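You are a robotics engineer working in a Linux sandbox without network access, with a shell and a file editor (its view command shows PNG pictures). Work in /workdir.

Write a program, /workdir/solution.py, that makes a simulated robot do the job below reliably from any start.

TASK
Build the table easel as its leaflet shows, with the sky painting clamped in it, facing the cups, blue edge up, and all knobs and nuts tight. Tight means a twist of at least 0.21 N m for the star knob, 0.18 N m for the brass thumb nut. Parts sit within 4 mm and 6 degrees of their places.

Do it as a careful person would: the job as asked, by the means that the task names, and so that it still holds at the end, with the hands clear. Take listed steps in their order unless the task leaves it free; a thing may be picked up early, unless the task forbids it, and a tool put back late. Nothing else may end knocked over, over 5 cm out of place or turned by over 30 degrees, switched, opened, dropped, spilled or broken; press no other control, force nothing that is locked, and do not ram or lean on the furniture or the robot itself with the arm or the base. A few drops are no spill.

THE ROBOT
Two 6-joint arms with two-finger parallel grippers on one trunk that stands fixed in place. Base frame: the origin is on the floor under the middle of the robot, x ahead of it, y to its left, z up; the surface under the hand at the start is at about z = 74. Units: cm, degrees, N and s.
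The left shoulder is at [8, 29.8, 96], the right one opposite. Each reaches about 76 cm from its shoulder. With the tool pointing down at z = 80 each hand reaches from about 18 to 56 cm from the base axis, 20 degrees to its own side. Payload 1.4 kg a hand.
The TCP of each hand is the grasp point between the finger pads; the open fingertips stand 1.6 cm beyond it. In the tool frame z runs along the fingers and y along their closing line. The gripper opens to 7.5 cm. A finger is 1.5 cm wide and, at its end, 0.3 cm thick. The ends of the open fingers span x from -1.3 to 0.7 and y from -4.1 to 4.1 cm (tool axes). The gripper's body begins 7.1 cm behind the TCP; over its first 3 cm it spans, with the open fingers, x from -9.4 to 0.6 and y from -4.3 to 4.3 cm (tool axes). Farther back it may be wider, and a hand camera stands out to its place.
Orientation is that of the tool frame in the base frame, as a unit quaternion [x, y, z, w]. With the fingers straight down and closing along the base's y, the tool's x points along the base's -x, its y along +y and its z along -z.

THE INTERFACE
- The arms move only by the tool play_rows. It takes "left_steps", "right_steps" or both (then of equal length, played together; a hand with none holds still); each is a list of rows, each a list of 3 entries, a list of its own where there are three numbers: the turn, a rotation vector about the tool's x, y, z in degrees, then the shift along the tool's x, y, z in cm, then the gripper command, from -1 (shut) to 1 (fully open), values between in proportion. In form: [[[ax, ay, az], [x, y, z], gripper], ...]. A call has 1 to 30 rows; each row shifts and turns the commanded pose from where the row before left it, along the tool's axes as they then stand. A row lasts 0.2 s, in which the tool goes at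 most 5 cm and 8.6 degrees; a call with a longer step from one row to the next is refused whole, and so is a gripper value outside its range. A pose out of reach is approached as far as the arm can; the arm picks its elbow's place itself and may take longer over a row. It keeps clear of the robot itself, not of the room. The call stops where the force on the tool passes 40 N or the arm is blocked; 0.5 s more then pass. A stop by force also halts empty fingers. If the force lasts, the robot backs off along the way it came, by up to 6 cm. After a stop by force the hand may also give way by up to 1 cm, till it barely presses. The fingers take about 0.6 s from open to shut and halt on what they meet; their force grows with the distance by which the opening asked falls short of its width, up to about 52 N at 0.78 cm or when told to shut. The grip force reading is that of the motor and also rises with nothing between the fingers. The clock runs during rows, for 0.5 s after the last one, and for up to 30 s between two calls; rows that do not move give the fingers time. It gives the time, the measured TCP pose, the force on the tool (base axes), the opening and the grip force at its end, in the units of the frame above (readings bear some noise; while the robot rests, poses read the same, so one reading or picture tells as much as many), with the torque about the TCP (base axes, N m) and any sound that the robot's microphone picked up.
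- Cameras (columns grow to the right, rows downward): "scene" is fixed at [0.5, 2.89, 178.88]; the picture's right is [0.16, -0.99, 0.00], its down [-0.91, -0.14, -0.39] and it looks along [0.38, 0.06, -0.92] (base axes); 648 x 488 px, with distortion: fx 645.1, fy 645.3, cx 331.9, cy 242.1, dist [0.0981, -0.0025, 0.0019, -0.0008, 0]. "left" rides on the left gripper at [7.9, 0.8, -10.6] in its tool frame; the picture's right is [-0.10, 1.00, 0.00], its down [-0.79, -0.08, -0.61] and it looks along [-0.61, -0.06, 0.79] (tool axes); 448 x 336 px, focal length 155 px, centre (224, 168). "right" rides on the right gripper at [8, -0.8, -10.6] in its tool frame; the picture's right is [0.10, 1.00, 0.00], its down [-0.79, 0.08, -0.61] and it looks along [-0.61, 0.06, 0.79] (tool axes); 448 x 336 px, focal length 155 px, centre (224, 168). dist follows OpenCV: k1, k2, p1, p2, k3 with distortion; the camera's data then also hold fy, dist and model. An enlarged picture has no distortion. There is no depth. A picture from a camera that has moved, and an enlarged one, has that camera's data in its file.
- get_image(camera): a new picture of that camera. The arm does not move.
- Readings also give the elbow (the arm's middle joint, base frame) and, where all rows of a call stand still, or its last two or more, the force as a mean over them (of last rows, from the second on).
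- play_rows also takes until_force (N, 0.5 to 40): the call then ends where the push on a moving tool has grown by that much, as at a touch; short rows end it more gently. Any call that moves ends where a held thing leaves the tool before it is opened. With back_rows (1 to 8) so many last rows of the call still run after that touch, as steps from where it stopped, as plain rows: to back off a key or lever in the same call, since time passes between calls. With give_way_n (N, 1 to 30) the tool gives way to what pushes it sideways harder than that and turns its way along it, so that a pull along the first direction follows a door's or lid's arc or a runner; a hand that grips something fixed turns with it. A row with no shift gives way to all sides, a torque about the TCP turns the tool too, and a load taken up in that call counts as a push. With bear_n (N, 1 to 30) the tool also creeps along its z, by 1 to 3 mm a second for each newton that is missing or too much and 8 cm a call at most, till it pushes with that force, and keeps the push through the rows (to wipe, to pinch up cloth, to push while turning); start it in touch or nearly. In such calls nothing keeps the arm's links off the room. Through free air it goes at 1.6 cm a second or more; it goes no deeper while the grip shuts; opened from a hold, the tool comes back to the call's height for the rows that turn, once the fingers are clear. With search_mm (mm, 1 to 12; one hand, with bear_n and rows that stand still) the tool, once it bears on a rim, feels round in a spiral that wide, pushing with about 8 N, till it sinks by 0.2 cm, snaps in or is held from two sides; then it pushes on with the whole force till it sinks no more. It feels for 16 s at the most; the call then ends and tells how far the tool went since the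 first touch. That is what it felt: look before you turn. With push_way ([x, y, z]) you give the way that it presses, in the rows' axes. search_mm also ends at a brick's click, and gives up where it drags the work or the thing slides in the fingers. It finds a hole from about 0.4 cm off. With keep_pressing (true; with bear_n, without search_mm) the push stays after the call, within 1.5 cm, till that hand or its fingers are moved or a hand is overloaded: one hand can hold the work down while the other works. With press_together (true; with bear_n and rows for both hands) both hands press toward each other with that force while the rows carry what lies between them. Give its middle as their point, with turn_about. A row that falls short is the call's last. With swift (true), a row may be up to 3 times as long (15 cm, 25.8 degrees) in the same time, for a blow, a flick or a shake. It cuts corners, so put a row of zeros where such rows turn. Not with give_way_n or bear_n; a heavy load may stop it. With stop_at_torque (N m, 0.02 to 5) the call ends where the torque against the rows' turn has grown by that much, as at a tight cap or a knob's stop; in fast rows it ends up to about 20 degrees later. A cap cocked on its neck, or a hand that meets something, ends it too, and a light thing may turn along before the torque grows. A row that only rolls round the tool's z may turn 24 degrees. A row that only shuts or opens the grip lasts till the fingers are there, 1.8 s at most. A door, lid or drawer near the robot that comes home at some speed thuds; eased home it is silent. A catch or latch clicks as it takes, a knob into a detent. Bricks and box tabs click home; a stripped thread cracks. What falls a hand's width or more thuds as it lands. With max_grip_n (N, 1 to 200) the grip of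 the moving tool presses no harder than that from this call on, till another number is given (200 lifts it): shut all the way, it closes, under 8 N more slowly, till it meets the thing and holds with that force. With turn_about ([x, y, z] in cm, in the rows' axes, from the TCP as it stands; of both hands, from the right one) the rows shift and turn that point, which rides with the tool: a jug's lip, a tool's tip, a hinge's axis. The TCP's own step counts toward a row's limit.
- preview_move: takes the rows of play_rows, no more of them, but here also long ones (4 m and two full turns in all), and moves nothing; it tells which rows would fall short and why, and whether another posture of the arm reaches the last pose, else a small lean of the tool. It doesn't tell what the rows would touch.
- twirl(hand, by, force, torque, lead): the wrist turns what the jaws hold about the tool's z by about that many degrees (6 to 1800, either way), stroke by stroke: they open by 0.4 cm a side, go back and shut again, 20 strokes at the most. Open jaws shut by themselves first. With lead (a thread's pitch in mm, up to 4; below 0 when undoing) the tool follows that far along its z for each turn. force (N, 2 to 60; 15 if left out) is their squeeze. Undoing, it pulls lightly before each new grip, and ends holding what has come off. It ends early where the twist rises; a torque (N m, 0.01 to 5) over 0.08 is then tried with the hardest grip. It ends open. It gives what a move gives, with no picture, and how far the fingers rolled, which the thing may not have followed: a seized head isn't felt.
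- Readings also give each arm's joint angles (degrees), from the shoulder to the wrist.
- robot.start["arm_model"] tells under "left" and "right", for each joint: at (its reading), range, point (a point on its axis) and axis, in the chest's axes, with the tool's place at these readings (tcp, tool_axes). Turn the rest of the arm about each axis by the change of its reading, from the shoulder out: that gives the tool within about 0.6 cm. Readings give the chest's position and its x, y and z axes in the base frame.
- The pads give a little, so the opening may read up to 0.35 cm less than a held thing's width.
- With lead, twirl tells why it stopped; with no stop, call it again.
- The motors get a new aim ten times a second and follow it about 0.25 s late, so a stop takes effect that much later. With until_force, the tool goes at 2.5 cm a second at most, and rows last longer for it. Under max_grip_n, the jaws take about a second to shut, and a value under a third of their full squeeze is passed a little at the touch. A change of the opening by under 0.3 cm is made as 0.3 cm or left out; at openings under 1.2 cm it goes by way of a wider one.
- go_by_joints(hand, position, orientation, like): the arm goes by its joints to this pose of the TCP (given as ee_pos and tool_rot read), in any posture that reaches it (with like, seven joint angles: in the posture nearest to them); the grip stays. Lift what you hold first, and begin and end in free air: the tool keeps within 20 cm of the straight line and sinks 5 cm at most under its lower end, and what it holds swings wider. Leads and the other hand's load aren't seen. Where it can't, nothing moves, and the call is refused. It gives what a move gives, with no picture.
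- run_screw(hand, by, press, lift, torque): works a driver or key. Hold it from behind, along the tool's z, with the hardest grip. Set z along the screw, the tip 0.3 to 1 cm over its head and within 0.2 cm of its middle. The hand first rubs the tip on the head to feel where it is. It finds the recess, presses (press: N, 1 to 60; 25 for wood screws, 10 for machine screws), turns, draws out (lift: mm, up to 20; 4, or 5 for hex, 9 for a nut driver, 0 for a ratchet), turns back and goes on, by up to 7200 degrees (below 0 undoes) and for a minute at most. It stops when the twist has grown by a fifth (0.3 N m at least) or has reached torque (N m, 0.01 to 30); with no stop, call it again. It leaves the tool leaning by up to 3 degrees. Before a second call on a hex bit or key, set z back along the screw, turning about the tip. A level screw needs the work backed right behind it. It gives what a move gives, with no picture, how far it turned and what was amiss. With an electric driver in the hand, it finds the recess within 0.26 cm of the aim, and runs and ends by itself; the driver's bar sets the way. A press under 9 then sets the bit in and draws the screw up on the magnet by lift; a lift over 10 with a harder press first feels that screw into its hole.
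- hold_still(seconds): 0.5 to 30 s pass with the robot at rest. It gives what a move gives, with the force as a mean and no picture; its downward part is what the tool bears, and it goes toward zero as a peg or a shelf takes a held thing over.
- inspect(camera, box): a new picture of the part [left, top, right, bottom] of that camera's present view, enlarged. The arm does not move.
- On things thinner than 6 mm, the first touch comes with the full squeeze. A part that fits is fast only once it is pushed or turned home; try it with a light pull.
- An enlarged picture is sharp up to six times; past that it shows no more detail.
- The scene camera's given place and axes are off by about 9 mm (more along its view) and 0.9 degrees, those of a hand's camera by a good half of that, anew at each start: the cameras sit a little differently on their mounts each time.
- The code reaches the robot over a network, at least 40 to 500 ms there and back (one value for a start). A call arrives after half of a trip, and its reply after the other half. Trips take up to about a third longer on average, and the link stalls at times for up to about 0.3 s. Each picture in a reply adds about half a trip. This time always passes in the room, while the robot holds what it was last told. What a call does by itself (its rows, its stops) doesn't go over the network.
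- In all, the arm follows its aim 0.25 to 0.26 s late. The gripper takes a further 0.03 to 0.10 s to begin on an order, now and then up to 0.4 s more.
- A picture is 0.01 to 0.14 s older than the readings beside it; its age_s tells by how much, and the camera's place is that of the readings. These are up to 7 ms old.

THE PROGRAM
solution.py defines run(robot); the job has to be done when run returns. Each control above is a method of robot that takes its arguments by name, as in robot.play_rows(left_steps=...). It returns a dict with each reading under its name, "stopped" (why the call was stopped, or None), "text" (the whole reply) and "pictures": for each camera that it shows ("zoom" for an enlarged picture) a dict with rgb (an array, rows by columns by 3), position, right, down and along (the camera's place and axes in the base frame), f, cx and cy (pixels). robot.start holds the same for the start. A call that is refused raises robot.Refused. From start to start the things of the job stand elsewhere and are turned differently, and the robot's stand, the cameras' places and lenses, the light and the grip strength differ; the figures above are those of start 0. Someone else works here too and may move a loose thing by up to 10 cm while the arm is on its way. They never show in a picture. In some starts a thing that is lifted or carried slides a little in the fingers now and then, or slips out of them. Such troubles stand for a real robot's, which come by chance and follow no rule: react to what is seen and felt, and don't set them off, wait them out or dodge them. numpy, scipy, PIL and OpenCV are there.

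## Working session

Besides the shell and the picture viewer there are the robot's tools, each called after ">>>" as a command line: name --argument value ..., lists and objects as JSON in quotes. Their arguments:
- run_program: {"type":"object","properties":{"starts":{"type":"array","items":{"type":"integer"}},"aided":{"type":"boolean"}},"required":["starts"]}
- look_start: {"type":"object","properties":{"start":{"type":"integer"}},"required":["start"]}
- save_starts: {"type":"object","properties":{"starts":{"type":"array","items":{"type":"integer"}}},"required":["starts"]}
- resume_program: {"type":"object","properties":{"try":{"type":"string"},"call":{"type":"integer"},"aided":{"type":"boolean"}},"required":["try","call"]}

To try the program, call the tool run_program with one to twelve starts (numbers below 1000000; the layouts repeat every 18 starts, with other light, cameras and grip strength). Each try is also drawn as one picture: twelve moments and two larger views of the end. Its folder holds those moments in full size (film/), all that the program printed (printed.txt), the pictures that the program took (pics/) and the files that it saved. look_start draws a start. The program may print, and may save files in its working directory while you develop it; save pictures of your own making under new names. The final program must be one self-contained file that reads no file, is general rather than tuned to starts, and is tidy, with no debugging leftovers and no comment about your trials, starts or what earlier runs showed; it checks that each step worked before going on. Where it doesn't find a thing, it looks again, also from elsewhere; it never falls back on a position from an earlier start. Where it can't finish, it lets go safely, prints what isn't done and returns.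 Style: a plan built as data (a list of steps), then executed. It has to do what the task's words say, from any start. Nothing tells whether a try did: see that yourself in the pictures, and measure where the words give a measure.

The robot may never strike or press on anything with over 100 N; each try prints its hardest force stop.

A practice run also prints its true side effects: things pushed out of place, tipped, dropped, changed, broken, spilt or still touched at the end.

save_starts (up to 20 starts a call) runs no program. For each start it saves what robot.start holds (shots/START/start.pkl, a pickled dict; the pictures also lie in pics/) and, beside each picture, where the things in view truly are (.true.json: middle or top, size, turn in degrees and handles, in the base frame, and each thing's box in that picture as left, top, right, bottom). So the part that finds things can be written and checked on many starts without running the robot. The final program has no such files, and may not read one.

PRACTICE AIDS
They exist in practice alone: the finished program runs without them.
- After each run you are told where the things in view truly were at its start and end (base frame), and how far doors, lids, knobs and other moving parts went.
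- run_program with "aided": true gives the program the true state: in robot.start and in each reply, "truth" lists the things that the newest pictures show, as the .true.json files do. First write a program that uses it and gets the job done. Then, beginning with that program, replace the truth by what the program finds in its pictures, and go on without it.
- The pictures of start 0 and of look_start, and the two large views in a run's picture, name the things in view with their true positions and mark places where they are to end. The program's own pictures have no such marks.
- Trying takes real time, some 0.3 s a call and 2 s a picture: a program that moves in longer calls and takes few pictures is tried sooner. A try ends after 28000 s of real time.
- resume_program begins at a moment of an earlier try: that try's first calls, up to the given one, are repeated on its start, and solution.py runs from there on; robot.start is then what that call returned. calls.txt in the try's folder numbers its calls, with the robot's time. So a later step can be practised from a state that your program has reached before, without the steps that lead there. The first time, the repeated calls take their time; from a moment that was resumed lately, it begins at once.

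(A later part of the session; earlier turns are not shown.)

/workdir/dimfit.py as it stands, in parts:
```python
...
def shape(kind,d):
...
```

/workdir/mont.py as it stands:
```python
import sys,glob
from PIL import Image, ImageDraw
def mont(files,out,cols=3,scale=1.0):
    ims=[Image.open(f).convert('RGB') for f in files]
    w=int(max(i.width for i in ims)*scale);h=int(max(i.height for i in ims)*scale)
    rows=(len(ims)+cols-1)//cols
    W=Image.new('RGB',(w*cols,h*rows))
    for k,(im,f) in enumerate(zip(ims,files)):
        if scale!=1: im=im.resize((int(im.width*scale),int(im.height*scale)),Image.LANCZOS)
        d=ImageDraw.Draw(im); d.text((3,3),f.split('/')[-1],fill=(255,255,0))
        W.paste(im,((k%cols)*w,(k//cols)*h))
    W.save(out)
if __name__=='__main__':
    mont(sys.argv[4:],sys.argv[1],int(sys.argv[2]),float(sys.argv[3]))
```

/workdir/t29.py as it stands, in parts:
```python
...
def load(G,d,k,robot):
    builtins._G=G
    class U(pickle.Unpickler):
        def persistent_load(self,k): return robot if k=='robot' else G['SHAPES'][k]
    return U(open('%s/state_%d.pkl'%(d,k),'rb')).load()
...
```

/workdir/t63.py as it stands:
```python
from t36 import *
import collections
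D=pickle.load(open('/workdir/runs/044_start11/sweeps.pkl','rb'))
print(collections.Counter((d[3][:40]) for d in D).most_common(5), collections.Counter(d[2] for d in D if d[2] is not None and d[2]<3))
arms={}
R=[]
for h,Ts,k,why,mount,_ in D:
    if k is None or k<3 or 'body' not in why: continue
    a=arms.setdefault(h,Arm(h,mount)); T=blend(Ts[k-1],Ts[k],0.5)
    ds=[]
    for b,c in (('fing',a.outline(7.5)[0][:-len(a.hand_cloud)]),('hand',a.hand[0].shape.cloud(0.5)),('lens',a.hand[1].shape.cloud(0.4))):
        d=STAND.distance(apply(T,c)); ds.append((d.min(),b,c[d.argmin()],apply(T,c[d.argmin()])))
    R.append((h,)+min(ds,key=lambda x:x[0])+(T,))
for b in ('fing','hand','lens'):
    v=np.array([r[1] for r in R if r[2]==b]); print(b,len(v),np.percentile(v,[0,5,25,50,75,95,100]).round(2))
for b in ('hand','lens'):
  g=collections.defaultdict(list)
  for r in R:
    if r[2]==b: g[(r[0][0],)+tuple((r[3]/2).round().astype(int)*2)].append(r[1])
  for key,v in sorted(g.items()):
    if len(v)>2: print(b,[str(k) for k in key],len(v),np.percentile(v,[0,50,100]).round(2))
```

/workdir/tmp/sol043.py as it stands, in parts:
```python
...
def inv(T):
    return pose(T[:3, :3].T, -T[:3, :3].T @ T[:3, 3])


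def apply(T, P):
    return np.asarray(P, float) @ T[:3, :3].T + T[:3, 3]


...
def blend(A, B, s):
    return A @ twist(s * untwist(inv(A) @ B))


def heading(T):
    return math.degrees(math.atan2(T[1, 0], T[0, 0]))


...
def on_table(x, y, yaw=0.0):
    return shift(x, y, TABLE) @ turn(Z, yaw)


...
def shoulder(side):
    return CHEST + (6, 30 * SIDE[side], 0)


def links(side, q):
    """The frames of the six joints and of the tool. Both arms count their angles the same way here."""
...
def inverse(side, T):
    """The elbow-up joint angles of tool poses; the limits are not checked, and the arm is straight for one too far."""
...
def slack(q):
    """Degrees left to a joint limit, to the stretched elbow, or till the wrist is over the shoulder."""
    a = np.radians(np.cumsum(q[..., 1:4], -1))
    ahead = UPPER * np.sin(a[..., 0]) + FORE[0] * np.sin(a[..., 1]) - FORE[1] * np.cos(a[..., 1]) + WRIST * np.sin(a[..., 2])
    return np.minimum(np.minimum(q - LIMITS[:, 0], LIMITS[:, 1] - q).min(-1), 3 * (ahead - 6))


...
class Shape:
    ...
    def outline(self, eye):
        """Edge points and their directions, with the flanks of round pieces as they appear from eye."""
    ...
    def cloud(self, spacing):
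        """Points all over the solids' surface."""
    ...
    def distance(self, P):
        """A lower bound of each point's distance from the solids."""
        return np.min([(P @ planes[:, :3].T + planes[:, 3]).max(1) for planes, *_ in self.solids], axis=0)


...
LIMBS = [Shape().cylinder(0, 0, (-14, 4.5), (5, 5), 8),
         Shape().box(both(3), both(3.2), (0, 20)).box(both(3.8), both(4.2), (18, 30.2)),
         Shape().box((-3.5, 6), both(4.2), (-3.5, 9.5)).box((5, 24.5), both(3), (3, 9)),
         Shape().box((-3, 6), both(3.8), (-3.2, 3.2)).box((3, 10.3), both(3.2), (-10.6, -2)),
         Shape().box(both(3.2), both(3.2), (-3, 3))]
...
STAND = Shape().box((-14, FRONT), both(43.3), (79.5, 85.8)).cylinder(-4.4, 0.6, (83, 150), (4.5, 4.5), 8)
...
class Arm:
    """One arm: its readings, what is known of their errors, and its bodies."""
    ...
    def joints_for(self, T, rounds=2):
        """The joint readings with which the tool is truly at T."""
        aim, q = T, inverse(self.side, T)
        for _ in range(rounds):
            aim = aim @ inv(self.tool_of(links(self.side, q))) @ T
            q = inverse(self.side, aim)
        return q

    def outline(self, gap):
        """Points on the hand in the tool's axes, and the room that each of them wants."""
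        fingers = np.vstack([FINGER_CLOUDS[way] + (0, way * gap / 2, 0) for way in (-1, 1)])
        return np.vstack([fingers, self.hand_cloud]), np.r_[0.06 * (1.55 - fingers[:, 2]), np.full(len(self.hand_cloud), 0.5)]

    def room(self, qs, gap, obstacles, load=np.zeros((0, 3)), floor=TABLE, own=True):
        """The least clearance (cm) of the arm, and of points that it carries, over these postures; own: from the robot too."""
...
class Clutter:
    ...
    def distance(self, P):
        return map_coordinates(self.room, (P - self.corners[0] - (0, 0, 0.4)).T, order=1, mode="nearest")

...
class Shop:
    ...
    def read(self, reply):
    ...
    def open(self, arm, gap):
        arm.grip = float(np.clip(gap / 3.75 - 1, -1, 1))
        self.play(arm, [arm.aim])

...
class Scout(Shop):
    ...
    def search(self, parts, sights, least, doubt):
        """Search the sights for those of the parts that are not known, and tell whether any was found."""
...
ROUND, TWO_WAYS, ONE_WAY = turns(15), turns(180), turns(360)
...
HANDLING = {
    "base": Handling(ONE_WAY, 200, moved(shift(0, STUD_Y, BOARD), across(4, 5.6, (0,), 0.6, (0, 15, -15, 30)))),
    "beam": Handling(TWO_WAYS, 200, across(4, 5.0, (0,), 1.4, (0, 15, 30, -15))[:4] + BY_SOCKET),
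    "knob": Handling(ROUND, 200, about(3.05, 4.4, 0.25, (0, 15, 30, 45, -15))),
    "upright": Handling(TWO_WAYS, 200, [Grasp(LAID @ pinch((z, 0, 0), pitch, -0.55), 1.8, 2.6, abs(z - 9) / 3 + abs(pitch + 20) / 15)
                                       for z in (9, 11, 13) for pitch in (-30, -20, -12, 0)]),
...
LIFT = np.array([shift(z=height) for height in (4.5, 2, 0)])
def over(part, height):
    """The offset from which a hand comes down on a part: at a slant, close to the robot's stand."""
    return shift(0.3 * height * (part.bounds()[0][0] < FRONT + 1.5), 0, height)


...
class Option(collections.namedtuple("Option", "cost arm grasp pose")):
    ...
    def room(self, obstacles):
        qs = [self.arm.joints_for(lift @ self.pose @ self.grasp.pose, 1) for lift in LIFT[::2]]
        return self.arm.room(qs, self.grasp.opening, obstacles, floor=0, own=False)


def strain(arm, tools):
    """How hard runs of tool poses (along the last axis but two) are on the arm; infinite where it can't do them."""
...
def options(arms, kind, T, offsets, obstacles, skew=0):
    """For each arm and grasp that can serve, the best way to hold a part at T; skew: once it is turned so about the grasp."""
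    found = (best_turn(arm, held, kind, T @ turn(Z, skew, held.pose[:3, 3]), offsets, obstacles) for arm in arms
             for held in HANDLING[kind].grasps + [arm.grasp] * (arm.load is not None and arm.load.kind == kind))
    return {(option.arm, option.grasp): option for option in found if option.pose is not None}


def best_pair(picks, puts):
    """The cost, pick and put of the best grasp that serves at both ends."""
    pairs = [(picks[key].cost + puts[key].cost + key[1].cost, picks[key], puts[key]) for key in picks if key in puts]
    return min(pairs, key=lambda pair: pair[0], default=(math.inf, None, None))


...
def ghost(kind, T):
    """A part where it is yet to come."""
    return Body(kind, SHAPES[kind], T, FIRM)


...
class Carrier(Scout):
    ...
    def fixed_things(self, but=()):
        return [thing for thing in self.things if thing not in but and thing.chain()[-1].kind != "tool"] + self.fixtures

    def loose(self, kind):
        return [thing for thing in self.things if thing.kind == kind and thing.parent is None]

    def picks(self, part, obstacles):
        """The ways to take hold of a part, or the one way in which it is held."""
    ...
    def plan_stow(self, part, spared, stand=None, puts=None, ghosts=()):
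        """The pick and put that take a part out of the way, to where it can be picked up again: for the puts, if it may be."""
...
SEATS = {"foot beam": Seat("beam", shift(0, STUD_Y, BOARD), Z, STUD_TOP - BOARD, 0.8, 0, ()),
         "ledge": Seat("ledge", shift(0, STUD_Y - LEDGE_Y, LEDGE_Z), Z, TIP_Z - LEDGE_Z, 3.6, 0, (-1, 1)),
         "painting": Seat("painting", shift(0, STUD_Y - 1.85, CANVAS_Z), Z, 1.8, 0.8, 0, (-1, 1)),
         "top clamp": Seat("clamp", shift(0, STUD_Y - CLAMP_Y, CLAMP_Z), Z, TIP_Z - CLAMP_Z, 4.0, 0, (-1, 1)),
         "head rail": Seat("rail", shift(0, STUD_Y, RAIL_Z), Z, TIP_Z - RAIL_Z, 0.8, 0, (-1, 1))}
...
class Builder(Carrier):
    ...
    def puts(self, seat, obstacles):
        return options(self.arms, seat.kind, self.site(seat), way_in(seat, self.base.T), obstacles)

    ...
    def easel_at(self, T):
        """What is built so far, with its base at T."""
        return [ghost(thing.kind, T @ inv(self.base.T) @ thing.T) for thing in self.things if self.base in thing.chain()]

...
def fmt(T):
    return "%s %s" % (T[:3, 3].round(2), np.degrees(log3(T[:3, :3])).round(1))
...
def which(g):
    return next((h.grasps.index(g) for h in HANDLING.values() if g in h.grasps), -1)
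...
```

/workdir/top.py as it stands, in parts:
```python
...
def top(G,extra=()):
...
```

```bash
cd /workdir; cat >> t63.py <<'E'
print()
for r in sorted(R,key=lambda r:-r[1])[:12]:
    q=inverse(r[0],r[5]); F=links(r[0],q)
    print(r[0],round(r[1],2),r[2],r[3].round(1),r[4].round(1),q.round(0),[round(STAND.distance(apply(F[i],LIMBS[i].cloud(1.0))).min(),1) for i in (2,3,4)])
g=collections.defaultdict(list)
for r in R:
    if r[2]=='fing': g[tuple((r[3]*(1,0,1)/1.5).round()*1.5)].append(r[1])
for key,v in sorted(g.items()):
    if len(v)>4: print([float(k) for k in key],len(v),np.percentile(v,[0,50,100]).round(2))
W=load('043_start173',1); part=W.loose('beam')[0]
offsets = np.array([over(part, lift[2, 3]) for lift in LIFT]); obs=W.fixed_things([part]); puts=W.puts(SEATS['foot beam'],obs)
for arm in W.arms:
    for i,g in list(enumerate(HANDLING['beam'].grasps))[4:]:
        for T in TWO_WAYS:
            qs=[arm.joints_for(o@part.T@T@g.pose,1) for o in offsets]
            if slack(np.array(qs)).min()>-5 and arm.room(qs,7.5,[])>-1: print(arm.side,i,(part.T@T@g.pose)[:3,3].round(1),'slack %.0f'%slack(np.array(qs)).min(),'own',[round(arm.room([q],7.5,[]),2) for q in qs],'all %.2f'%arm.room(qs,7.5,obs,own=False),'strain %.1f'%strain(arm,offsets@part.T@T@g.pose),(arm,g) in puts)
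E
python t63.py | sed -n '14,$p'
```

```text
right 2.83 fing [ 0.7 -4.   1.6] [ 19.1 -33.3  79.6] [ -2.   6. 143.  39.   1.  -8.] [np.float64(16.9), np.float64(13.6), np.float64(8.4)]
left 2.7 fing [ 0.7 -4.   1.6] [19.  24.7 80.3] [ -8.   4. 143.  40.   1.  -4.] [np.float64(17.6), np.float64(12.9), np.float64(9.1)]
left 2.42 fing [ 0.7 -4.   1.6] [18.7 20.  78.6] [-18.   4. 147.  33.  -1.  15.] [np.float64(16.5), np.float64(10.7), np.float64(7.7)]
left 2.09 fing [ 0.8 -6.4 -4.6] [18.3 16.4 87.3] [-24.   0. 143.  40.  -1.  12.] [np.float64(18.8), np.float64(10.4), np.float64(10.1)]
right 1.98 fing [ 0.7 -4.   1.6] [ 18.2 -40.   80.7] [ -7.   8. 144.  38. -15.  -4.] [np.float64(16.3), np.float64(13.0), np.float64(7.5)]
right 1.94 fing [ 0.8  6.4 -7.1] [ 18.2 -19.   86.9] [ 18.   0. 150.  28.  -1.  -3.] [np.float64(16.8), np.float64(10.3), np.float64(7.7)]
left 1.87 fing [ 0.7 -4.   1.6] [18.1 23.1 80.5] [-13.   6. 141.  43.  -0.   0.] [np.float64(17.3), np.float64(12.5), np.float64(9.0)]
left 1.82 fing [ 0.7 -4.   1.6] [18.1 23.  80.6] [ -9.   7. 142.  44.  -2.   7.] [np.float64(17.0), np.float64(12.7), np.float64(8.8)]
left 1.72 hand [ 0.8  4.3 -9. ] [18.  28.3 87. ] [  3. -10. 162.  14. -36.  16.] [np.float64(16.0), np.float64(8.9), np.float64(5.2)]
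left 1.61 fing [ 0.7 -4.   1.6] [17.9 23.1 81.2] [-13.   6. 140.  45.   0.  -1.] [np.float64(17.8), np.float64(12.5), np.float64(9.4)]
right 1.53 fing [ 0.7 -4.   1.6] [ 17.8 -29.8  79.7] [  8.   5. 145.  39.   3. -17.] [np.float64(16.7), np.float64(12.2), np.float64(8.3)]
left 1.5 fing [ 0.7 -4.   1.6] [17.8 23.4 78.9] [-10.  11. 143.  39.  -0.   2.] [np.float64(15.6), np.float64(12.6), np.float64(7.5)]
[-9.0, -0.0, -7.5] 24 [-0.65 -0.26 -0.04]
[-9.0, -0.0, -6.0] 8 [-0.4  -0.29  0.04]
[-9.0, -0.0, -4.5] 26 [-0.58 -0.28  0.14]
[-7.5, 0.0, -4.5] 8 [-0.45 -0.35 -0.03]
[-4.5, -0.0, -4.5] 6 [-0.27  0.03  0.23]
[-4.5, -0.0, -3.0] 10 [0.08 0.16 0.2 ]
[0.0, 0.0, -7.5] 43 [-0.64 -0.26  1.94]
[0.0, -0.0, -6.0] 17 [-0.34 -0.17  1.05]
[0.0, 0.0, -4.5] 122 [-0.51 -0.12  2.09]
[0.0, -0.0, -3.0] 39 [-0.24 -0.01  0.21]
[0.0, -0.0, -1.5] 34 [-0.14  0.05  0.6 ]
[0.0, 0.0, 0.0] 68 [-0.08  0.13  1.13]
[0.0, 0.0, 1.5] 72 [-0.08  0.12  2.83]
left 4 [18.3 22.3 78.4] slack 26 own [np.float64(1.48), np.float64(0.77), np.float64(0.53)] all 0.72 strain 0.2 True
left 5 [18.4 22.3 78.5] slack 30 own [np.float64(1.43), np.float64(0.73), np.float64(0.68)] all 0.78 strain 0.2 True
left 6 [18.5 22.3 78.5] slack 33 own [np.float64(1.38), np.float64(0.67), np.float64(0.68)] all 0.82 strain 0.2 True
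left 7 [18.6 22.3 78.6] slack 37 own [np.float64(1.29), np.float64(0.59), np.float64(0.7)] all 0.88 strain 0.2 True
left 8 [18.8  4.4 78.4] slack 44 own [np.float64(1.65), np.float64(0.91), np.float64(0.58)] all 1.62 strain 0.4 False
left 9 [18.9  4.4 78.5] slack 41 own [np.float64(1.65), np.float64(0.91), np.float64(0.72)] all 1.71 strain 0.4 False
left 10 [19.   4.4 78.5] slack 38 own [np.float64(1.64), np.float64(0.91), np.float64(0.71)] all 1.80 strain 0.4 False
left 11 [19.1  4.4 78.6] slack 34 own [np.float64(1.63), np.float64(0.9), np.float64(0.84)] all 1.76 strain 0.4 False
right 8 [18.8  4.4 78.4] slack 32 own [np.float64(1.55), np.float64(0.81), np.float64(0.49)] all 1.47 strain 0.4 False
right 9 [18.9  4.4 78.5] slack 29 own [np.float64(1.54), np.float64(0.8), np.float64(0.51)] all 1.57 strain 0.4 False
right 10 [19.   4.4 78.5] slack 26 own [np.float64(1.53), np.float64(0.79), np.float64(0.6)] all 1.67 strain 0.6 False
right 11 [19.1  4.4 78.6] slack 21 own [np.float64(1.52), np.float64(0.78), np.float64(0.73)] all 1.68 strain 1.3 True
```

```bash
cd /workdir; cat > t63.py <<'E'
from t36 import *
import collections
D=pickle.load(open('/workdir/runs/044_start11/sweeps.pkl','rb'))
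arms={}
R=[]
for h,Ts,k,why,mount,_ in D:
    if k is None or k<3 or 'body' not in why: continue
    a=arms.setdefault(h,Arm(h,mount)); T=blend(Ts[k-1],Ts[k],0.5); q=inverse(h,T); F=links(h,q)
    c=a.outline(7.5)[0]; P=apply(T,c); s=STAND.distance(P).min()
    Pl=apply(inv(F[0]),apply(T,np.vstack([b.shape.cloud(0.4) for b in a.hand]))); d0=LIMBS[0].distance(Pl)
    R.append((h,s,d0.min(),a.room([q],7.5,[],floor=0),apply(F[0],Pl[d0.argmin()])-shoulder(h),T))
v=np.array([r[3] for r in R]); print(np.percentile(v,[0,5,25,50,75,90,95,99,100]).round(2))
for r in sorted(R,key=lambda r:-r[1])[:32]: print(r[0],'stand %.2f shoulder %.2f room %.2f'%r[1:4],r[4].round(1),round(np.hypot(*r[4][:2]),1),r[5][:3,3].round(1))
print(sorted(round(r[2],1) for r in R if r[1]<0.3)[:10])
E
python t63.py
```

```text
[-1.73 -1.34 -0.89 -0.67 -0.49 -0.37 -0.27  1.17  2.28]
right stand 2.83 shoulder 0.77 room 2.28 [ 5.8 -0.3 -1.4] 5.8 [ 20.7 -29.5  81.1]
left stand 2.70 shoulder 0.81 room 2.15 [ 5.6  0.1 -0.9] 5.6 [20.6 28.4 81.8]
left stand 2.42 shoulder 0.61 room 1.87 [ 4.2 -3.1 -3. ] 5.2 [19.7 24.  80.1]
left stand 2.09 shoulder 1.06 room 1.54 [ 4.9 -3.1 -0.6] 5.8 [20.1 22.6 82.7]
right stand 1.98 shoulder 0.65 room 1.43 [ 5.6 -0.8 -2. ] 5.7 [ 19.8 -35.9  81. ]
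right stand 1.94 shoulder -0.30 room 0.16 [ 4.4  1.6 -4.3] 4.6 [ 20.9 -25.   79.9]
left stand 1.87 shoulder 0.86 room 1.32 [ 5.8 -1.3 -0.2] 5.9 [19.9 26.8 81.9]
left stand 1.82 shoulder 0.71 room 1.27 [ 5.6 -1.   0.1] 5.7 [19.2 27.  81.9]
left stand 1.72 shoulder -0.42 room -0.32 [ 3.4 -3.  -5. ] 4.5 [21.4 20.  82.6]
left stand 1.61 shoulder 0.94 room 1.06 [ 5.8 -1.5  0.6] 6.0 [19.8 26.8 82.6]
right stand 1.53 shoulder 1.07 room 0.98 [ 4.8  3.  -1.2] 5.7 [ 19.4 -26.   81.1]
left stand 1.50 shoulder 0.74 room 0.95 [ 5.7 -1.  -1.6] 5.8 [19.4 27.3 80.3]
right stand 1.50 shoulder 1.12 room 0.95 [ 3.9  4.2 -1.3] 5.7 [ 19.2 -21.9  82.1]
left stand 1.31 shoulder 0.91 room 0.76 [ 5.9 -0.5 -0.1] 6.0 [18.8 28.6 81.3]
left stand 1.13 shoulder -0.24 room 0.20 [ 4.5 -1.4 -3.8] 4.7 [18.7 25.1 78.7]
left stand 1.05 shoulder 0.61 room 0.50 [ 4.1  3.7 -1.8] 5.6 [22.3 35.6 83.6]
left stand 0.73 shoulder 0.89 room 0.18 [ 5.5  0.9 -0.2] 5.5 [19.  29.2 81.5]
left stand 0.68 shoulder 3.15 room 0.13 [ 1.8 -8.2 -7.7] 8.4 [18.5 14.9 78.3]
left stand 0.68 shoulder 0.22 room 0.13 [ 5.1 -1.2 -2.9] 5.2 [18.1 26.3 78.8]
right stand 0.60 shoulder -0.49 room 0.05 [ 4.3  0.3 -4.3] 4.3 [ 18.2 -28.9  77.5]
right stand 0.56 shoulder 0.20 room 0.01 [ 4.9  1.6 -3.1] 5.2 [ 18.5 -24.9  79.1]
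left stand 0.54 shoulder 0.47 room -0.01 [ 5.4 -1.  -2.3] 5.5 [18.3 27.6 79.1]
right stand 0.53 shoulder 0.87 room -0.02 [ 4.   3.8 -1.6] 5.5 [ 18.4 -22.1  81.2]
right stand 0.51 shoulder 0.57 room -0.04 [ 2.3  4.9 -1. ] 5.5 [ 18.2 -24.3  82.2]
right stand 0.48 shoulder -1.35 room -1.33 [ 2.4  2.6 -6. ] 3.5 [ 19.  -27.6  77.7]
right stand 0.44 shoulder 6.79 room -0.11 [11.3  4.8 -6.8] 12.3 [ 21.8 -28.2  83. ]
left stand 0.37 shoulder 1.10 room -0.18 [ 3.8 -4.3 -0.2] 5.7 [17.9 22.7 82. ]
left stand 0.36 shoulder 0.79 room -0.19 [ 4.  -3.6 -2.1] 5.4 [17.5 24.2 79.6]
right stand 0.33 shoulder 1.56 room -0.22 [ 6.4  1.7 -1.4] 6.6 [ 18.  -25.4  79.7]
right stand 0.32 shoulder 7.81 room -0.23 [ 3.7 12.  -2. ] 12.6 [ 17.8 -14.5  80.4]
right stand 0.31 shoulder 16.40 room -0.24 [14.2 17.1 -7.2] 22.2 [20.8 -9.6 79.3]
right stand 0.30 shoulder 4.50 room -0.25 [ 9.4 -2.6 -4.1] 9.7 [ 26.1 -39.3  81.7]
[np.float64(-1.3), np.float64(-0.8), np.float64(-0.7), np.float64(-0.6), np.float64(-0.4), np.float64(0.0), np.float64(0.1), np.float64(0.3), np.float64(0.3), np.float64(0.4)]
```

```bash
cd /workdir; for d in runs/03[7-9]* runs/04[0-3]*; do python - $d <<'E'
import sys,re
L=open(sys.argv[1]+'/log.txt').read().split('\n')
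for i,l in enumerate(L):
    m=re.search(r'choose beam [\d.]+ (\w+) (\d+)',l)
    if m and int(m[2])>=4:
        for j in range(i+1,min(len(L),i+40)):
            if 'max_grip' in L[j] or 'TROUBLE' in L[j]:
                P=[x for x in L[i:j+1] if 'play' in x]
                print(sys.argv[1][5:],m[1],m[2]); 
                for x in P[-3:]: print('   ',re.sub(r'M \[.*?\]|\{.*\}','',x[10:])[:100])
                break
E
done; python mont.py tmp/a.png 1 1 runs/043_start173/v063.jpg
```

```text
037_start61 left 6
     play l 10  [18.6  12.95 80.46] F [0.3, -0.8, 0.4]  gap 7.49 
     play l 14  [17.99 13.36 79.43] F [7.0, -2.4, 13.2]  gap 7.49 
     play l 5  [18.59 13.   80.3 ] F [-0.8, 0.5, -2.5]  gap 7.49 
037_start61 left 4
     play l 10  [18.56 29.76 80.61] F [-1.6, 0.4, 0.9]  gap 7.49 
     play l 14  [17.73 29.45 79.72] F [4.2, -1.2, 7.9]  gap 7.49 
     play l 5  [18.62 29.73 80.51] F [-1.2, 0.4, -1.4]  gap 7.49 
037_start61 left 6
     play l 10  [18.6  12.97 80.35] F [-0.9, 0.5, 0.0]  gap 7.49 
     play l 14  [18.01 13.41 79.45] F [5.5, -2.3, 9.5]  gap 7.49 
     play l 5  [18.54 13.01 80.3 ] F [0.2, -0.8, -1.2]  gap 7.49 
037_start65 left 4
     play l 10  [18.32 21.46 79.3 ] F [1.1, 0.0, -0.1]  gap 7.49 
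     play l 14  [17.53 20.81 78.41] F [2.6, 2.0, 10.5]  gap 7.49 
     play l 5  [18.22 21.41 79.2 ] F [0.2, -1.3, -1.8]  gap 7.49 
037_start65 left 5
     play l 15  [18.51 21.56 79.21] F [1.2, -0.5, 1.1]  gap 7.49 
     play l 14  [17.29 21.53 78.36] F [4.6, 0.7, 7.3]  gap 7.49 
     play l 5  [18.39 21.49 79.15] F [0.5, 0.8, -1.4]  gap 7.49 
037_start65 left 4
     play l 10  [18.17 21.51 79.27] F [0.3, 0.3, 1.5]  gap 7.49 
     play l 14  [17.49 20.8  78.4 ] F [2.4, 1.7, 12.4]  gap 7.49 
     play l 5  [18.28 21.3  79.19] F [0.4, -0.4, -2.7]  gap 7.49 
038_start79 left 8
     play l 10  [17.73 13.49 79.1 ] F [5.7, -0.6, 16.5]  gap 7.5 
     play l 10  [17.75 13.46 79.07] F [4.1, -0.7, 19.0]  gap 7.5 
     play l 1  [17.72 13.07 79.1 ] F [4.8, -0.8, 20.6]  gap 6.05 
038_start83 left 4
     play l 14  [17.44 21.03 78.48] F [3.0, -0.1, 11.0]  gap 7.49 left hand out of reach, approached as 
     play l 10  [17.39 21.08 78.46] F [2.1, 0.5, 16.3]  gap 7.49 left hand out of reach, approached as f
     play l 10  [17.18 21.18 78.45] F [4.0, 0.6, 18.1]  gap 7.49 left hand out of reach, approached as f
038_start83 left 5
     play l 4  [19.13 21.68 82.58] F [-0.9, -0.3, -2.0]  gap 7.49 
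     play r 30  [21.26  5.95 94.98] F [-1.6, -4.5, -1.5]  gap 7.49 
     play r 4  [11.64  9.14 93.67] F [0.9, 3.0, 0.0]  gap 7.49 
038_start83 left 5
     play l 10  [18.03 22.55 78.45] F [1.7, -0.6, 9.3]  gap 7.49 
     play l 10  [18.12 22.64 78.41] F [0.9, -0.6, 15.1]  gap 7.49 
     play l 1  [18.07 22.74 78.42] F [1.6, -0.4, 14.3]  gap 6.04 
038_start90 left 4
     play l 13  [17.83 23.27 79.09] F [3.7, 1.2, 12.1]  gap 7.51 
     play l 10  [17.88 23.48 79.1 ] F [4.9, -2.2, 14.9]  gap 7.51 
     play l 1  [17.78 23.78 79.17] F [3.0, 3.8, 21.5]  gap 6.02 
039_start100 left 4
     play l 1  [  6.93  60.69 107.74] F [0.1, -0.3, -0.4]  gap 7.5 
     play l 23  [24.6  14.75 83.22] F [0.1, 0.0, 1.7]  gap 7.5 
039_start94 left 4
     play l 10  [21.49 12.93 79.96] F [1.5, -1.4, -0.5]  gap 7.51 
     play l 14  [21.22 12.64 78.74] F [-0.2, 0.3, 3.1]  gap 7.51 
     play l 1  [21.26 12.78 78.75] F [1.4, -1.0, 4.1]  gap 6.05 
040_start118 left 4
     play l 15  [24.32 14.89 80.04] F [1.5, -0.2, 1.1]  gap 7.5 
     play l 14  [24.07 14.5  78.77] F [-1.4, 2.4, 3.9]  gap 7.5 
     play l 1  [24.04 14.67 78.78] F [-1.3, 3.1, 6.8]  gap 6.05 
041_start133 left 8
     play l 10  [18.54 13.1  80.25] F [-0.5, -0.4, 0.7]  gap 7.49 
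     play l 14  [18.04 13.38 79.51] F [9.0, -3.5, 23.8]  gap 7.49 
     play l 1  [17.98 13.21 79.28] F [4.1, 3.7, 15.8]  gap 6.02 
041_start136 left 4
     play l 1  [  6.95  60.59 108.1 ] F [-0.3, 1.0, -0.2]  gap 7.5 
     play l 23  [24.44 14.73 82.98] F [-0.8, 0.5, 0.7]  gap 7.5 
042_start144 left 8
     play l 10  [18.84  6.69 80.1 ] F [-0.2, 0.2, 0.0]  gap 7.5 
     play l 14  [18.28  6.91 78.94] F [0.1, 0.3, 9.2]  gap 7.5 
     play l 1  [18.26  6.75 78.94] F [2.4, -2.9, 10.2]  gap 6.04 
042_start155 left 4
     play l 10  [18.24 21.23 79.9 ] F [-1.0, -0.4, 0.3]  gap 7.5 
     play l 14  [17.46 21.06 78.52] F [1.2, -0.6, 10.9]  gap 7.5 left hand out of reach, approached as f
     play l 1  [17.29 21.1  78.55] F [4.8, -2.0, 13.5]  gap 6.04 
043_start173 left 4
     play l 10  [18.25 21.32 79.59] F [0.7, -0.6, -0.6]  gap 7.5 
     play l 14  [17.56 21.45 78.76] F [9.1, 8.8, 33.4]  gap 7.42 left hand out of reach, approached as f
     play l 1  [16.2  21.73 78.98] F [3.7, 0.4, 22.5]  gap 0.0 
043_start173 left 5
     play l 4  [19.22 21.43 82.63] F [2.5, -1.2, -1.0]  gap 7.5 
     play r 30  [21.28  4.97 95.47] F [1.2, 1.9, 1.3]  gap 7.5 
     play r 4  [12.07  8.25 94.23] F [-0.2, -1.4, 0.5]  gap 7.5 
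043_start176 left 4
     play l 10  [19.91 19.45 79.56] F [-0.2, 0.4, 1.7]  gap 7.5 
     play l 14  [19.43 18.99 78.55] F [0.1, 0.4, 9.3]  gap 7.5 
     play l 1  [19.28 19.1  78.59] F [0.4, 1.0, 5.4]  gap 6.03 
```

View /workdir/tmp/a.png

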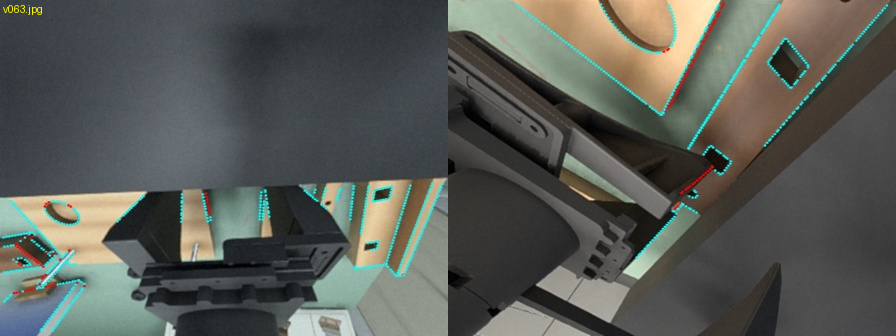

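```bash
cd /workdir; for d in runs/03[7-9]* runs/04[0-3]*; do python - $d <<'E'
import sys,re
L=open(sys.argv[1]+'/log.txt').read().split('\n'); on=False; out=[]
for l in L:
    if 'STEP' in l: on='mount ledge' in l
    m=re.search(r'down (\S+) \[(.*?)\] \[(.*?)\]',l)
    if on and m:
        v=[float(x) for x in m[2].split()]; r=[float(x) for x in m[3].split()]; out.append((float(m[1]),v,r))
if out:
    st=[(o[0],o[1][2]) for o in out if o[1][2]>max(o[0],0)+0.3]
    print(sys.argv[1][5:],len(out),'x %.2f..%.2f y %.2f..%.2f ry %.1f..%.1f rx %.1f..%.1f'%tuple(f([o[k][i] for o in out]) for k,i in ((1,0),(1,1),(2,1),(2,0)) for f in (min,max)),st)
E
done
```

```text
039_start92 12 x 0.04..0.34 y -0.15..0.01 ry 0.0..1.0 rx -0.7..0.1 []
039_start94 12 x 0.07..0.27 y -0.20..0.06 ry -0.0..0.9 rx -0.8..0.1 []
039_start96 12 x 0.08..0.24 y -0.08..0.27 ry 0.0..1.2 rx -0.9..-0.1 []
041_start127 12 x 0.11..0.24 y -0.18..0.07 ry -0.0..1.3 rx -0.9..-0.1 []
041_start129 12 x -0.01..0.14 y -0.01..0.23 ry 0.3..1.4 rx -1.1..-0.3 []
041_start131 13 x 0.16..0.29 y -0.18..0.02 ry -0.0..1.0 rx -1.0..-0.2 []
041_start132 12 x 0.12..0.37 y -0.11..0.09 ry 0.1..0.9 rx -1.0..-0.3 []
041_start133 12 x 0.13..0.46 y -0.04..0.08 ry 0.3..1.3 rx -0.7..0.1 []
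041_start136 14 x 0.20..0.73 y -0.09..0.24 ry -1.9..1.0 rx -1.1..0.7 [(15.47, 15.87), (14.17, 15.34)]
042_start144 13 x 0.25..0.47 y -0.27..-0.02 ry -0.2..0.6 rx -1.0..-0.0 []
042_start145 12 x 0.09..0.39 y -0.11..0.11 ry 0.0..0.9 rx -1.1..-0.0 []
042_start152 13 x 0.11..0.42 y -0.11..0.04 ry -0.2..0.2 rx -0.5..0.1 []
042_start155 12 x 0.10..0.26 y -0.24..0.03 ry 0.1..1.2 rx -1.4..-0.0 []
042_start157 12 x 0.19..0.44 y -0.25..0.05 ry 0.0..1.1 rx -1.4..-0.3 []
042_start160 12 x 0.06..0.20 y -0.09..0.13 ry 0.2..1.3 rx -1.0..-0.2 []
042_start161 12 x 0.02..0.17 y -0.10..0.00 ry 0.2..1.3 rx -0.9..-0.0 []
043_start163 13 x 0.09..0.35 y -0.12..0.11 ry -0.2..1.0 rx -0.7..-0.0 []
043_start171 12 x -0.25..-0.02 y -0.16..0.06 ry -2.0..-0.1 rx -0.2..-0.0 []
043_start174 13 x 0.17..0.34 y -0.13..0.14 ry -0.1..0.9 rx -1.0..-0.1 []
043_start175 7 x 0.04..0.93 y 0.00..0.29 ry -1.8..0.4 rx -0.4..0.7 [(9.83, 10.53), (9.31, 10.17), (9.07, 10.23)]
043_start176 12 x 0.13..0.27 y -0.27..-0.01 ry 0.3..1.2 rx -0.8..0.1 []
043_start177 12 x 0.05..0.21 y -0.13..0.08 ry 0.4..1.1 rx -0.9..-0.3 []
```

```bash
cd /workdir; cat t57.py | head -30; grep -E "place|shift|relay|touch|sweep" runs/043_start170/log.txt | cut -c1-150 | head -14; grep "find " runs/043_start170/log.txt | cut -c10-70; python top.py 2>&1 | tail -1; cat top.py | head -20
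```

```text
from t36 import *
import time
W=load('042_start155',17); part=W.loose('rail')[0]; print(fmt(part.T),[ (b.kind,b.T[:2,3].round(1)) for b in W.things if b.parent is None])
t=time.time(); steps,move=W.plan_drag(part,W.fixed_things([part])); print(time.time()-t,move,[ (s.arm.side,round(s.cost,1),fmt(s.pose)) for s in steps])
for k in (6,8):
    W=load('042_start155',k); part=W.loose('rail')[0]
    t=time.time(); steps,move=W.plan_drag(part,W.fixed_things([part])); print(k,time.time()-t,move,[ (s.arm.side,round(s.cost,1),fmt(s.pose)) for s in steps])
W=load('042_start145',15); part=W.loose('painting')[0]; t=time.time()
P=W.picks(part,W.fixed_things()); print(time.time()-t,fmt(part.T))
for k,o in P.items(): print(o.arm.side,which(o.grasp),round(o.cost,1),fmt(o.pose))
puts=W.puts(SEATS['painting'],W.fixed_things([part])); print([(o.arm.side,which(o.grasp),round(o.cost,1)) for o in puts.values()])
 820 #341 place [38. 14. 74.] [  0.   0. -60.] 44.7 72.7 ['nut']
 820 #341 place [40. 16. 74.] [  0.   0. -50.] 45.4 71.1 ['nut']
 820 #341 place [36. 10. 74.] [  0.   0. -70.] 46.2 90.1 ['nut']
 820 #341 place [42. 14. 74.] [  0.   0. -60.] 47.1 74.1 ['nut']
 820 #341 place [36. 16. 74.] [  0.   0. -50.] 47.2 73.9 ['nut']
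 820 #341 place [40. 12. 74.] [  0.   0. -70.] 47.6 97.2 ['nut']
 820 #341 place [36. 12. 74.] [  0.   0. -50.] 47.7 74.9 ['nut']
 820 #341 place [36. 14. 74.] [  0.   0. -70.] 49.2 88.3 ['nut']
 820 #341 place [44. 16. 74.] [  0.   0. -50.] 50.0 83.3 ['nut']
 820 #341 place [40. 20. 74.] [  0.   0. -50.] 55.8 79.6 ['upright', 'nut']
 820 #341 place [40. 16. 74.] [  0.   0. -70.] 56.1 81.1 ['nut']
 820 #341 place [40. 10. 74.] [  0.   0. -60.] 56.1 106.3 ['clamp', 'nut']
 820 #341 place [38.  6. 74.] [  0.   0. -70.] 56.4 92.1 ['clamp', 'nut']
 820 #341 place [40. 12. 74.] [  0.   0. -50.] 56.8 82.4 ['clamp', 'nut']
ind base 1.14 [40.4 17.2 74. ] [  0.    0.  -85.6]
ind beam 1.09 [26.  18.8 74. ] [ 0.   0.  83.2]
ind ledge 1.16 [35.6 45.6 74. ] [ 0.  0. -7.]
ind clamp 1.17 [42.  -9.6 74. ] [ -0.   -0.  -91.1]
ind upright 1.22 [26.2  39.01 74.9 ] [-68.8  70.  -70. ]
ind upright 1.22 [31.81 34.18 74.9 ] [-67.9  71.4 -71.4]
ind rail 1.11 [24.8 -7.2 74. ] [ 0.   0.  79.3]
ind painting 1.03 [ 52.4 -14.4  74.8] [  0.    0.  -70.8]
find base 1.15 [42.36 16.42 74.  ] [  0.    0.  -84.8]
find beam 1.13 [27.89 17.87 74.  ] [ 0.   0.  83.8]
find ledge 1.17 [36.89 44.71 74.  ] [ 0.   0.  -6.3]
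find clamp 1.18 [ 44.47 -10.76  74.  ] [ -0.   -0.  -90.2]
find upright 1.08 [27.58 38.09 74.9 ] [-69.2  69.5 -69.5]
find upright 1.03 [33.73 33.13 74.9 ] [-68.3  70.8 -70.8]
find rail 1.17 [27.26 -8.13 74.  ] [ 0.   0.  79.9]
find painting 1.07 [ 54.75 -15.11  74.8 ] [  0.    0.  -69.9]
find cup 1.0 [ 31.8  -23.08  74.  ] [ 0.  0. -0.]
find cup 0.99 [ 35.71 -14.98  74.  ] [0. 0. 0.]
find knob 0.94 [35.18 -2.22 74.  ] [ 0.  0. -0.]
find knob 0.88 [65.18  1.2  74.  ] [ 0.  0. -0.]
find nut 0.86 [56.35  1.56 74.  ] [0. 0. 0.]
find nut 0.83 [59.95 13.45 74.  ] [0. 0. 0.]
find peg 0.94 [51.9  49.67 74.  ] [0. 0. 0.]
find peg 0.89 [61.26 26.4  74.  ] [ 0.  0. -0.]
ValueError: need at least one array to concatenate
"""top.py layout[:upto] ... : top views of the fake world when the run has ended"""
import sys,os,cv2,numpy as np
import fake
def top(G,extra=()):
    w=G['W']; S=6; im=np.full((85*S,135*S,3),235,np.uint8)
    def px(P): return np.c_[(65-P[:,1])*S,(85-P[:,0])*S].astype(np.int32)
    h=w.clutter.filled.sum(2)
    for (i,j) in np.argwhere(w.clutter.table>0):
        p=px(w.clutter.GRID[i,j][None])[0]; c=(215,235,215) if h[i,j]==0 else (int(255-h[i,j]*6),int(170-h[i,j]*6),int(170-h[i,j]*6))
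        cv2.rectangle(im,tuple(int(x) for x in p-S//2),tuple(int(x) for x in p+S//2),c,-1)
    for b in w.fixtures[:1]+w.things+[b for a in w.arms for b in a.bodies()]+list(extra):
        for *_,c in b.shape.solids:
            cv2.polylines(im,[cv2.convexHull(px(G['apply'](b.T,c)))],True,(150,150,150) if b.kind in('robot','lens') else (0,0,160) if b.parent is None else (0,110,0),1,cv2.LINE_AA)
        if b.kind not in('robot','lens') and b.parent is None: cv2.putText(im,b.kind,tuple(int(x) for x in px(b.T[None,:3,3])[0]),0,.4,(0,0,0),1)
    for y in range(-60,61,20): cv2.putText(im,str(y),((65-y)*S,12),0,.4,(0,0,0),1)
    for x in range(20,81,20): cv2.putText(im,str(x),(0,(85-x)*S),0,.4,(0,0,0),1)
    return im
if __name__=='__main__':
    code=open('/workdir/solution.py').read(); ims=[]
    for a in sys.argv[1:]:
```

```bash
cd /workdir; cat > t64.py <<'E'
from t36 import *
import time,cv2
W=load('043_start170',7); print(fmt(W.base.T))
for part in W.loose('nut'):
    P=W.picks(part,W.parts+W.fixtures) if 0 else W.picks(part,[p for p in W.things if p.parent is None and p is not W.base]+W.fixtures); Q=W.picks(part,W.fixed_things())
    print(fmt(part.T),[(o.arm.side,which(o.grasp),round(o.cost,1),round(heading(o.pose))) for o in P.values()],len(Q))
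    sp=on_table(38,14,-60); gh=W.easel_at(sp); print([round(o.room(gh),2) for o in P.values()])
    holds=W.picks(W.base,W.fixed_things()); cost,*move=best_pair(holds,options(W.arms,'base',sp,LIFT,W.fixtures)); print(cost)
    t=time.time(); print(W.plan_stow(part,move,sp,ghosts=gh),time.time()-t)
    print([round(o.room([ghost('nut',on_table(50,0))]),2) for o in move], [round(o.room([ghost('nut',on_table(25,-30))]),2) for o in move])
import top
cv2.imwrite('/workdir/tmp/a.png',top.top({'W':W,'apply':apply}))
E
python t64.py 2>&1 | cut -c1-400
```

```text
[43.22 17.16 74.  ] [  0.    0.  -88.1]
[56.49  1.74 74.  ] [ 0.  0. -0.] [('left', 0, np.float64(1.4), -30), ('right', 2, np.float64(0.4), 0), ('right', 1, np.float64(0.2), 15), ('left', 2, np.float64(0.0), -30), ('left', 1, np.float64(0.0), -30)] 5
[-0.45, 0.0, 1.57, -2.02, -1.18]
0.4987240452898759
(Option(cost=np.float64(0.19966187722287507), arm=<sol.Arm object at 0x7f71c372b750>, grasp=<sol.Grasp object at 0x7f71b1e064a0>, pose=array([[ 0.97, -0.26,  0.  , 56.49],
       [ 0.26,  0.97,  0.  ,  1.74],
       [ 0.  ,  0.  ,  1.  , 74.  ],
       [ 0.  ,  0.  ,  0.  ,  1.  ]])), Option(cost=np.float64(0.5303451528305737), arm=<sol.Arm object at 0x7f71c372b750>, grasp=<sol.Grasp object at 0x7f71b1e064a0>, pose=array([[ 0.97,  0.26,  0.  , 54.  ],
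       [-0.26,  0.97,  0.  ,  0.  ],
       [ 0.  ,  0.  ,  1.  , 74.  ],
       [ 0.  ,  0.  ,  0.  ,  1.  ]]))) 0.6180460453033447
[2.98, 2.98] [2.98, 2.98]
[59.98 13.59 74.  ] [ 0.  0. -0.] [('left', 2, np.float64(0.4), 15)] 0
[-2.12]
0.4987240452898759
(None, None) 0.2945089340209961
[2.98, 2.98] [2.98, 2.98]
```

View /workdir/tmp/a.png

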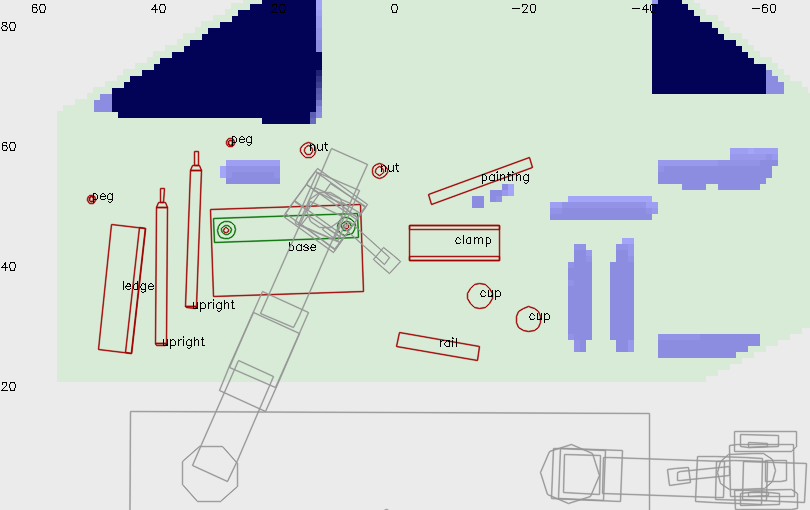

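```bash
cd /workdir; cat sub.py; grep -n "easel_at\|\.shut(\|self\.feed(" src/*.py dbg.py fake.py | cut -c1-140; cat src/i_scout.py
```

```text
def sub(f,a,b):
    import glob
    p=glob.glob('/workdir/src/'+f+'*')[0]; s=open(p).read(); assert s.count(a)==1,(f,a,s.count(a)); open(p,'w').write(s.replace(a,b))
def cut(f,a,b,new):
    """replace from the start of a up to (not including) b"""
    import glob
    p=glob.glob('/workdir/src/'+f+'*')[0]; s=open(p).read(); assert s.count(a)==1,(f,a,s.count(a)); i=s.index(a); j=s.index(b,i+1) if b else len(s); open(p,'w').write(s[:i]+new+s[j:])
src/k_carry.py:90:        self.shut(arm, HANDLING[part.kind].squeeze)
src/k_carry.py:195:        self.feed(arm, lambda height: shift(z=height) @ T, 1.0, -0.15, 8)
src/l_build.py:107:    def easel_at(self, T):
src/l_build.py:113:        ghosts, fits = self.easel_at(np.eye(4)), []
src/l_build.py:153:            ghosts, wishes = self.easel_at(spots[k]), {}
src/l_build.py:167:            if cost < best[0] and all(self.plan_stow(part, move, spots[k], ghosts=self.easel_at(spots[k]))[0] for part in
src/l_build.py:184:            pick, put = self.plan_stow(part, move, move[1].pose, puts, self.easel_at(move[1].pose))
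src/l_build.py:261:            self.feed(arm, goal, seat.depth + 0.35, inside, *((26, wiggle) if wiggle else (10 + int(3 * seat.bite),)))
src/l_build.py:298:            self.feed(arm, goal, out, stop, *((24, np.multiply(0.7, wiggle)) if wiggle else (8,)))


# ---------------------------------------------------------------- taking stock of the table

TILES = [box_corners((x, y, TABLE), (x + 32, y + 35, TABLE + 4)) for x in (13, 45) for y in (-45, -10, 25)]
TOURS = ((((31, 45, 96), 0, -10), ((33, 30, 95), -75, 5), ((42, 22, 97), -10, 15), ((31, 3, 95), 60, -10), ((38, 2, 96), -40, 10)),
         (((32, 38, 98), 60, 0), ((45, 38, 100), -30, 20), ((31, 16, 97), -80, -10), ((46, 8, 100), -15, 20), ((30, 20, 96), 0, -12)))
WATCHES = np.array([tool_at((0, 0, 0), yaw, pitch) for yaw in range(-150, 151, 15) for pitch in (-25, -10, 5, 20)])
GAZES = unit([(0, -0.55, 1), (-0.6, -0.4, 1), (0.6, -0.4, 1)])
KIT = ("base", "beam", "ledge", "clamp", "upright", "upright", "rail", "painting", "cup", "cup", "knob", "knob", "nut", "nut", "peg", "peg")
SURE, LIKELY = 0.8, 0.62


class Scout(Shop):
    """Finds the parts, and finds them again when they have been moved."""

    def __init__(self, robot):
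        super().__init__(robot)
        self.parts = [Body(kind, SHAPES[kind], np.eye(4)) for kind in KIT]
        self.holder = Body("holder", HOLDER, np.eye(4), self.parts[KIT.index("painting")])
        self.base, self.clutter, self.unmoved, self.searches = self.parts[0], None, set(), collections.Counter()

    def park(self, arm, first=True):
        """Take an arm out of the way; the other one goes before it if it has to."""
        home = forward(arm.side, (90 * SIDE[arm.side], 0, 82, 75, 0, 0))
        if gap_between(arm.reading, home)[0] > 8:
            way = self.way_to(arm, home)
            if way is None and first:
                self.park(self.other(arm), False)
            self.travel(arm, home, way)

    def watch(self, arm, point):
        """Post the other hand where its camera sees the point from another side than this arm's does, if it can."""
        other, eye = self.other(arm), arm.camera.T[:3, 3]
        rays = WATCHES[:, :3, :3] @ other.camera.local[:3, :3] @ GAZES.T
        posts = [(abs(ray @ unit(point - eye)) + far / 50, shift(*(point - far * ray - T[:3, :3] @ other.camera.local[:3, 3])) @ T)
                 for T, some in zip(WATCHES, rays) for ray in some.T for far in (20, 25, 31, 38)]
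        costs = np.array([cost for cost, _ in posts]) + strain(other, np.array([[T] for _, T in posts])) / 25
        round_about = point + 1.4 * np.array([X, Y, -X, -Y, Z]) + 0.3 * Z
        screens = [body for body in self.obstacles(other, [arm.load]) if isinstance(body.shape, Shape)]
        for k in np.argsort(costs)[:min(400, np.isfinite(costs).sum())]:
            T, q = posts[k][1], other.joints_for(posts[k][1], 1)
            eye = (T @ other.camera.local)[:3, 3]
            if slack(q) > 3 and other.room([q], other.gap, self.obstacles(other), floor=TABLE + 1) > 2.7 and sum(np.any(
                    [body.shape.hides(apply(inv(body.T), eye), apply(inv(body.T), round_about), 0.05) for body in screens], 0)) < 2:
                note("watch", round(costs[k], 2), fmt(T), eye - point)
                self.travel(other, T)
                self.look(other)
                other.watching = True
                return

    def search(self, parts, sights, least, doubt):
        """Search the sights for those of the parts that are not known, and tell whether any was found."""
        known, failed = len(self.things), set()
        for part in parts:
            if part not in self.things and part.kind not in failed:
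                merit = find(part, [], sights, self.things, self.rng)
                note("find", part.kind, round(float(merit), 2), fmt(part.T))
                if merit < least:
                    failed.add(part.kind)
                else:
                    self.things.append(part)
                    self.doubt.reset(part, doubt)
        return len(self.things) > known

    def keep(self, views, marks=(), screens=()):
        self.study(views, self.things + list(marks))
        return [Sight(view, [body for body in self.screens() if body.kind in ("robot", "lens") or body in screens]) for view in views]

    def tour(self, stations):
        """Pictures of the table from the scene camera and from above; yields those of each place."""
        for arm in self.arms:
            self.park(arm)
        yield [self.shoot(None, tile) for tile in TILES]
        for arm in self.arms:
            k = SIDE[arm.side]
            for (x, y, z), yaw, pitch in stations if arm.load is None else ():
                T = tool_at((x, k * y, z), k * yaw, pitch)
                q = arm.joints_for(T)
                if slack(q) > 1 and arm.room([q], arm.gap, self.obstacles(arm)) > 2.2:
                    self.travel(arm, T)
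                    yield [self.shoot(arm)]
            self.park(arm)

    def review(self, album):
        """Go through the pictures again, to learn the robot's errors afresh from all that is known by now."""
        now, sights = self.reply, []
        self.distrust()
        for thing in self.things:
            self.doubt.reset(thing, LYING * (1, 0.3, 0.3))
        self.doubt.widen_together({thing: play(0, (2, 2, 0)) for thing in self.things})
        for arm in self.arms:
            self.study([view for _, views in album for view in views if view.camera is arm.camera], arm.fingers)
        for reply, views in album:
            self.read(reply)
            self.study(views, self.things)
        for reply, views in album:
            self.read(reply)
            sights += self.keep(views, self.fixtures[:1])
        self.read(now)
        return sights

    def survey(self):
        """Find all the parts, and map what else is on the table."""
        album = []
        for stations in TOURS:
            for views in self.tour(stations):
                album.append((self.reply, views))
                if self.search(self.parts[:8], self.keep(views), 0.92, LYING * (3, 2, 2)):
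                    self.study(views, self.things)
            sights, self.things = self.review(album), []
            for least in (SURE, LIKELY):
                if self.search(self.parts, sights, least, LYING):
                    sights = self.review(album)
            if len(self.things) == len(self.parts):
                self.clutter = Clutter(sights, self.things)
                self.fixtures[1:] = [Body("clutter", self.clutter, np.eye(4)), self.holder]
                return
        raise Trouble("not found: " + ", ".join(part.kind for part in self.parts if part not in self.things))

    def look_round(self):
        """Look over the table afresh."""
        for thing in self.things:
            if thing.parent is None:
                self.doubt.widen(thing, LYING * (1.5, 0.5, 0.5))
        for views in self.tour(TOURS[0]):
            self.study(views, self.things)

    def find_again(self, body):
        """Look for a thing that has been moved, from more and more places; from still more, if it was sought before."""
        riders = [thing for thing in self.things if body in thing.chain()[1:]]
        others = [thing for thing in self.things if body not in thing.chain() and thing.chain()[-1].kind != "tool"]
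        tall = [thing for thing in others if thing.bounds()[1][2] > TABLE + 6.5]
        was, sights = body.local, self.keep([self.shoot(arm) for arm in self.arms], screens=tall)
        self.searches[body] += 1
        for stations, least in zip(TOURS, (SURE, LIKELY)):
            for views in self.tour(stations):
                sights += self.keep(views, screens=tall)
                if len(sights) < min(3 + 3 * self.searches[body], 14):
                    continue
                merit = find(body, riders, sights, others, self.rng, was)
                note("again", body.kind, round(float(merit), 2), fmt(body.T), fmt(was))
                if merit > least:
                    if gap_between(was, body.local)[0] < 0.6:
                        self.unmoved.add(body)
                    return self.doubt.reset(body, LYING * (1.5, 0.5, 0.5))
                body.local = was
        raise Trouble("the %s is nowhere to be seen" % body.kind)
```

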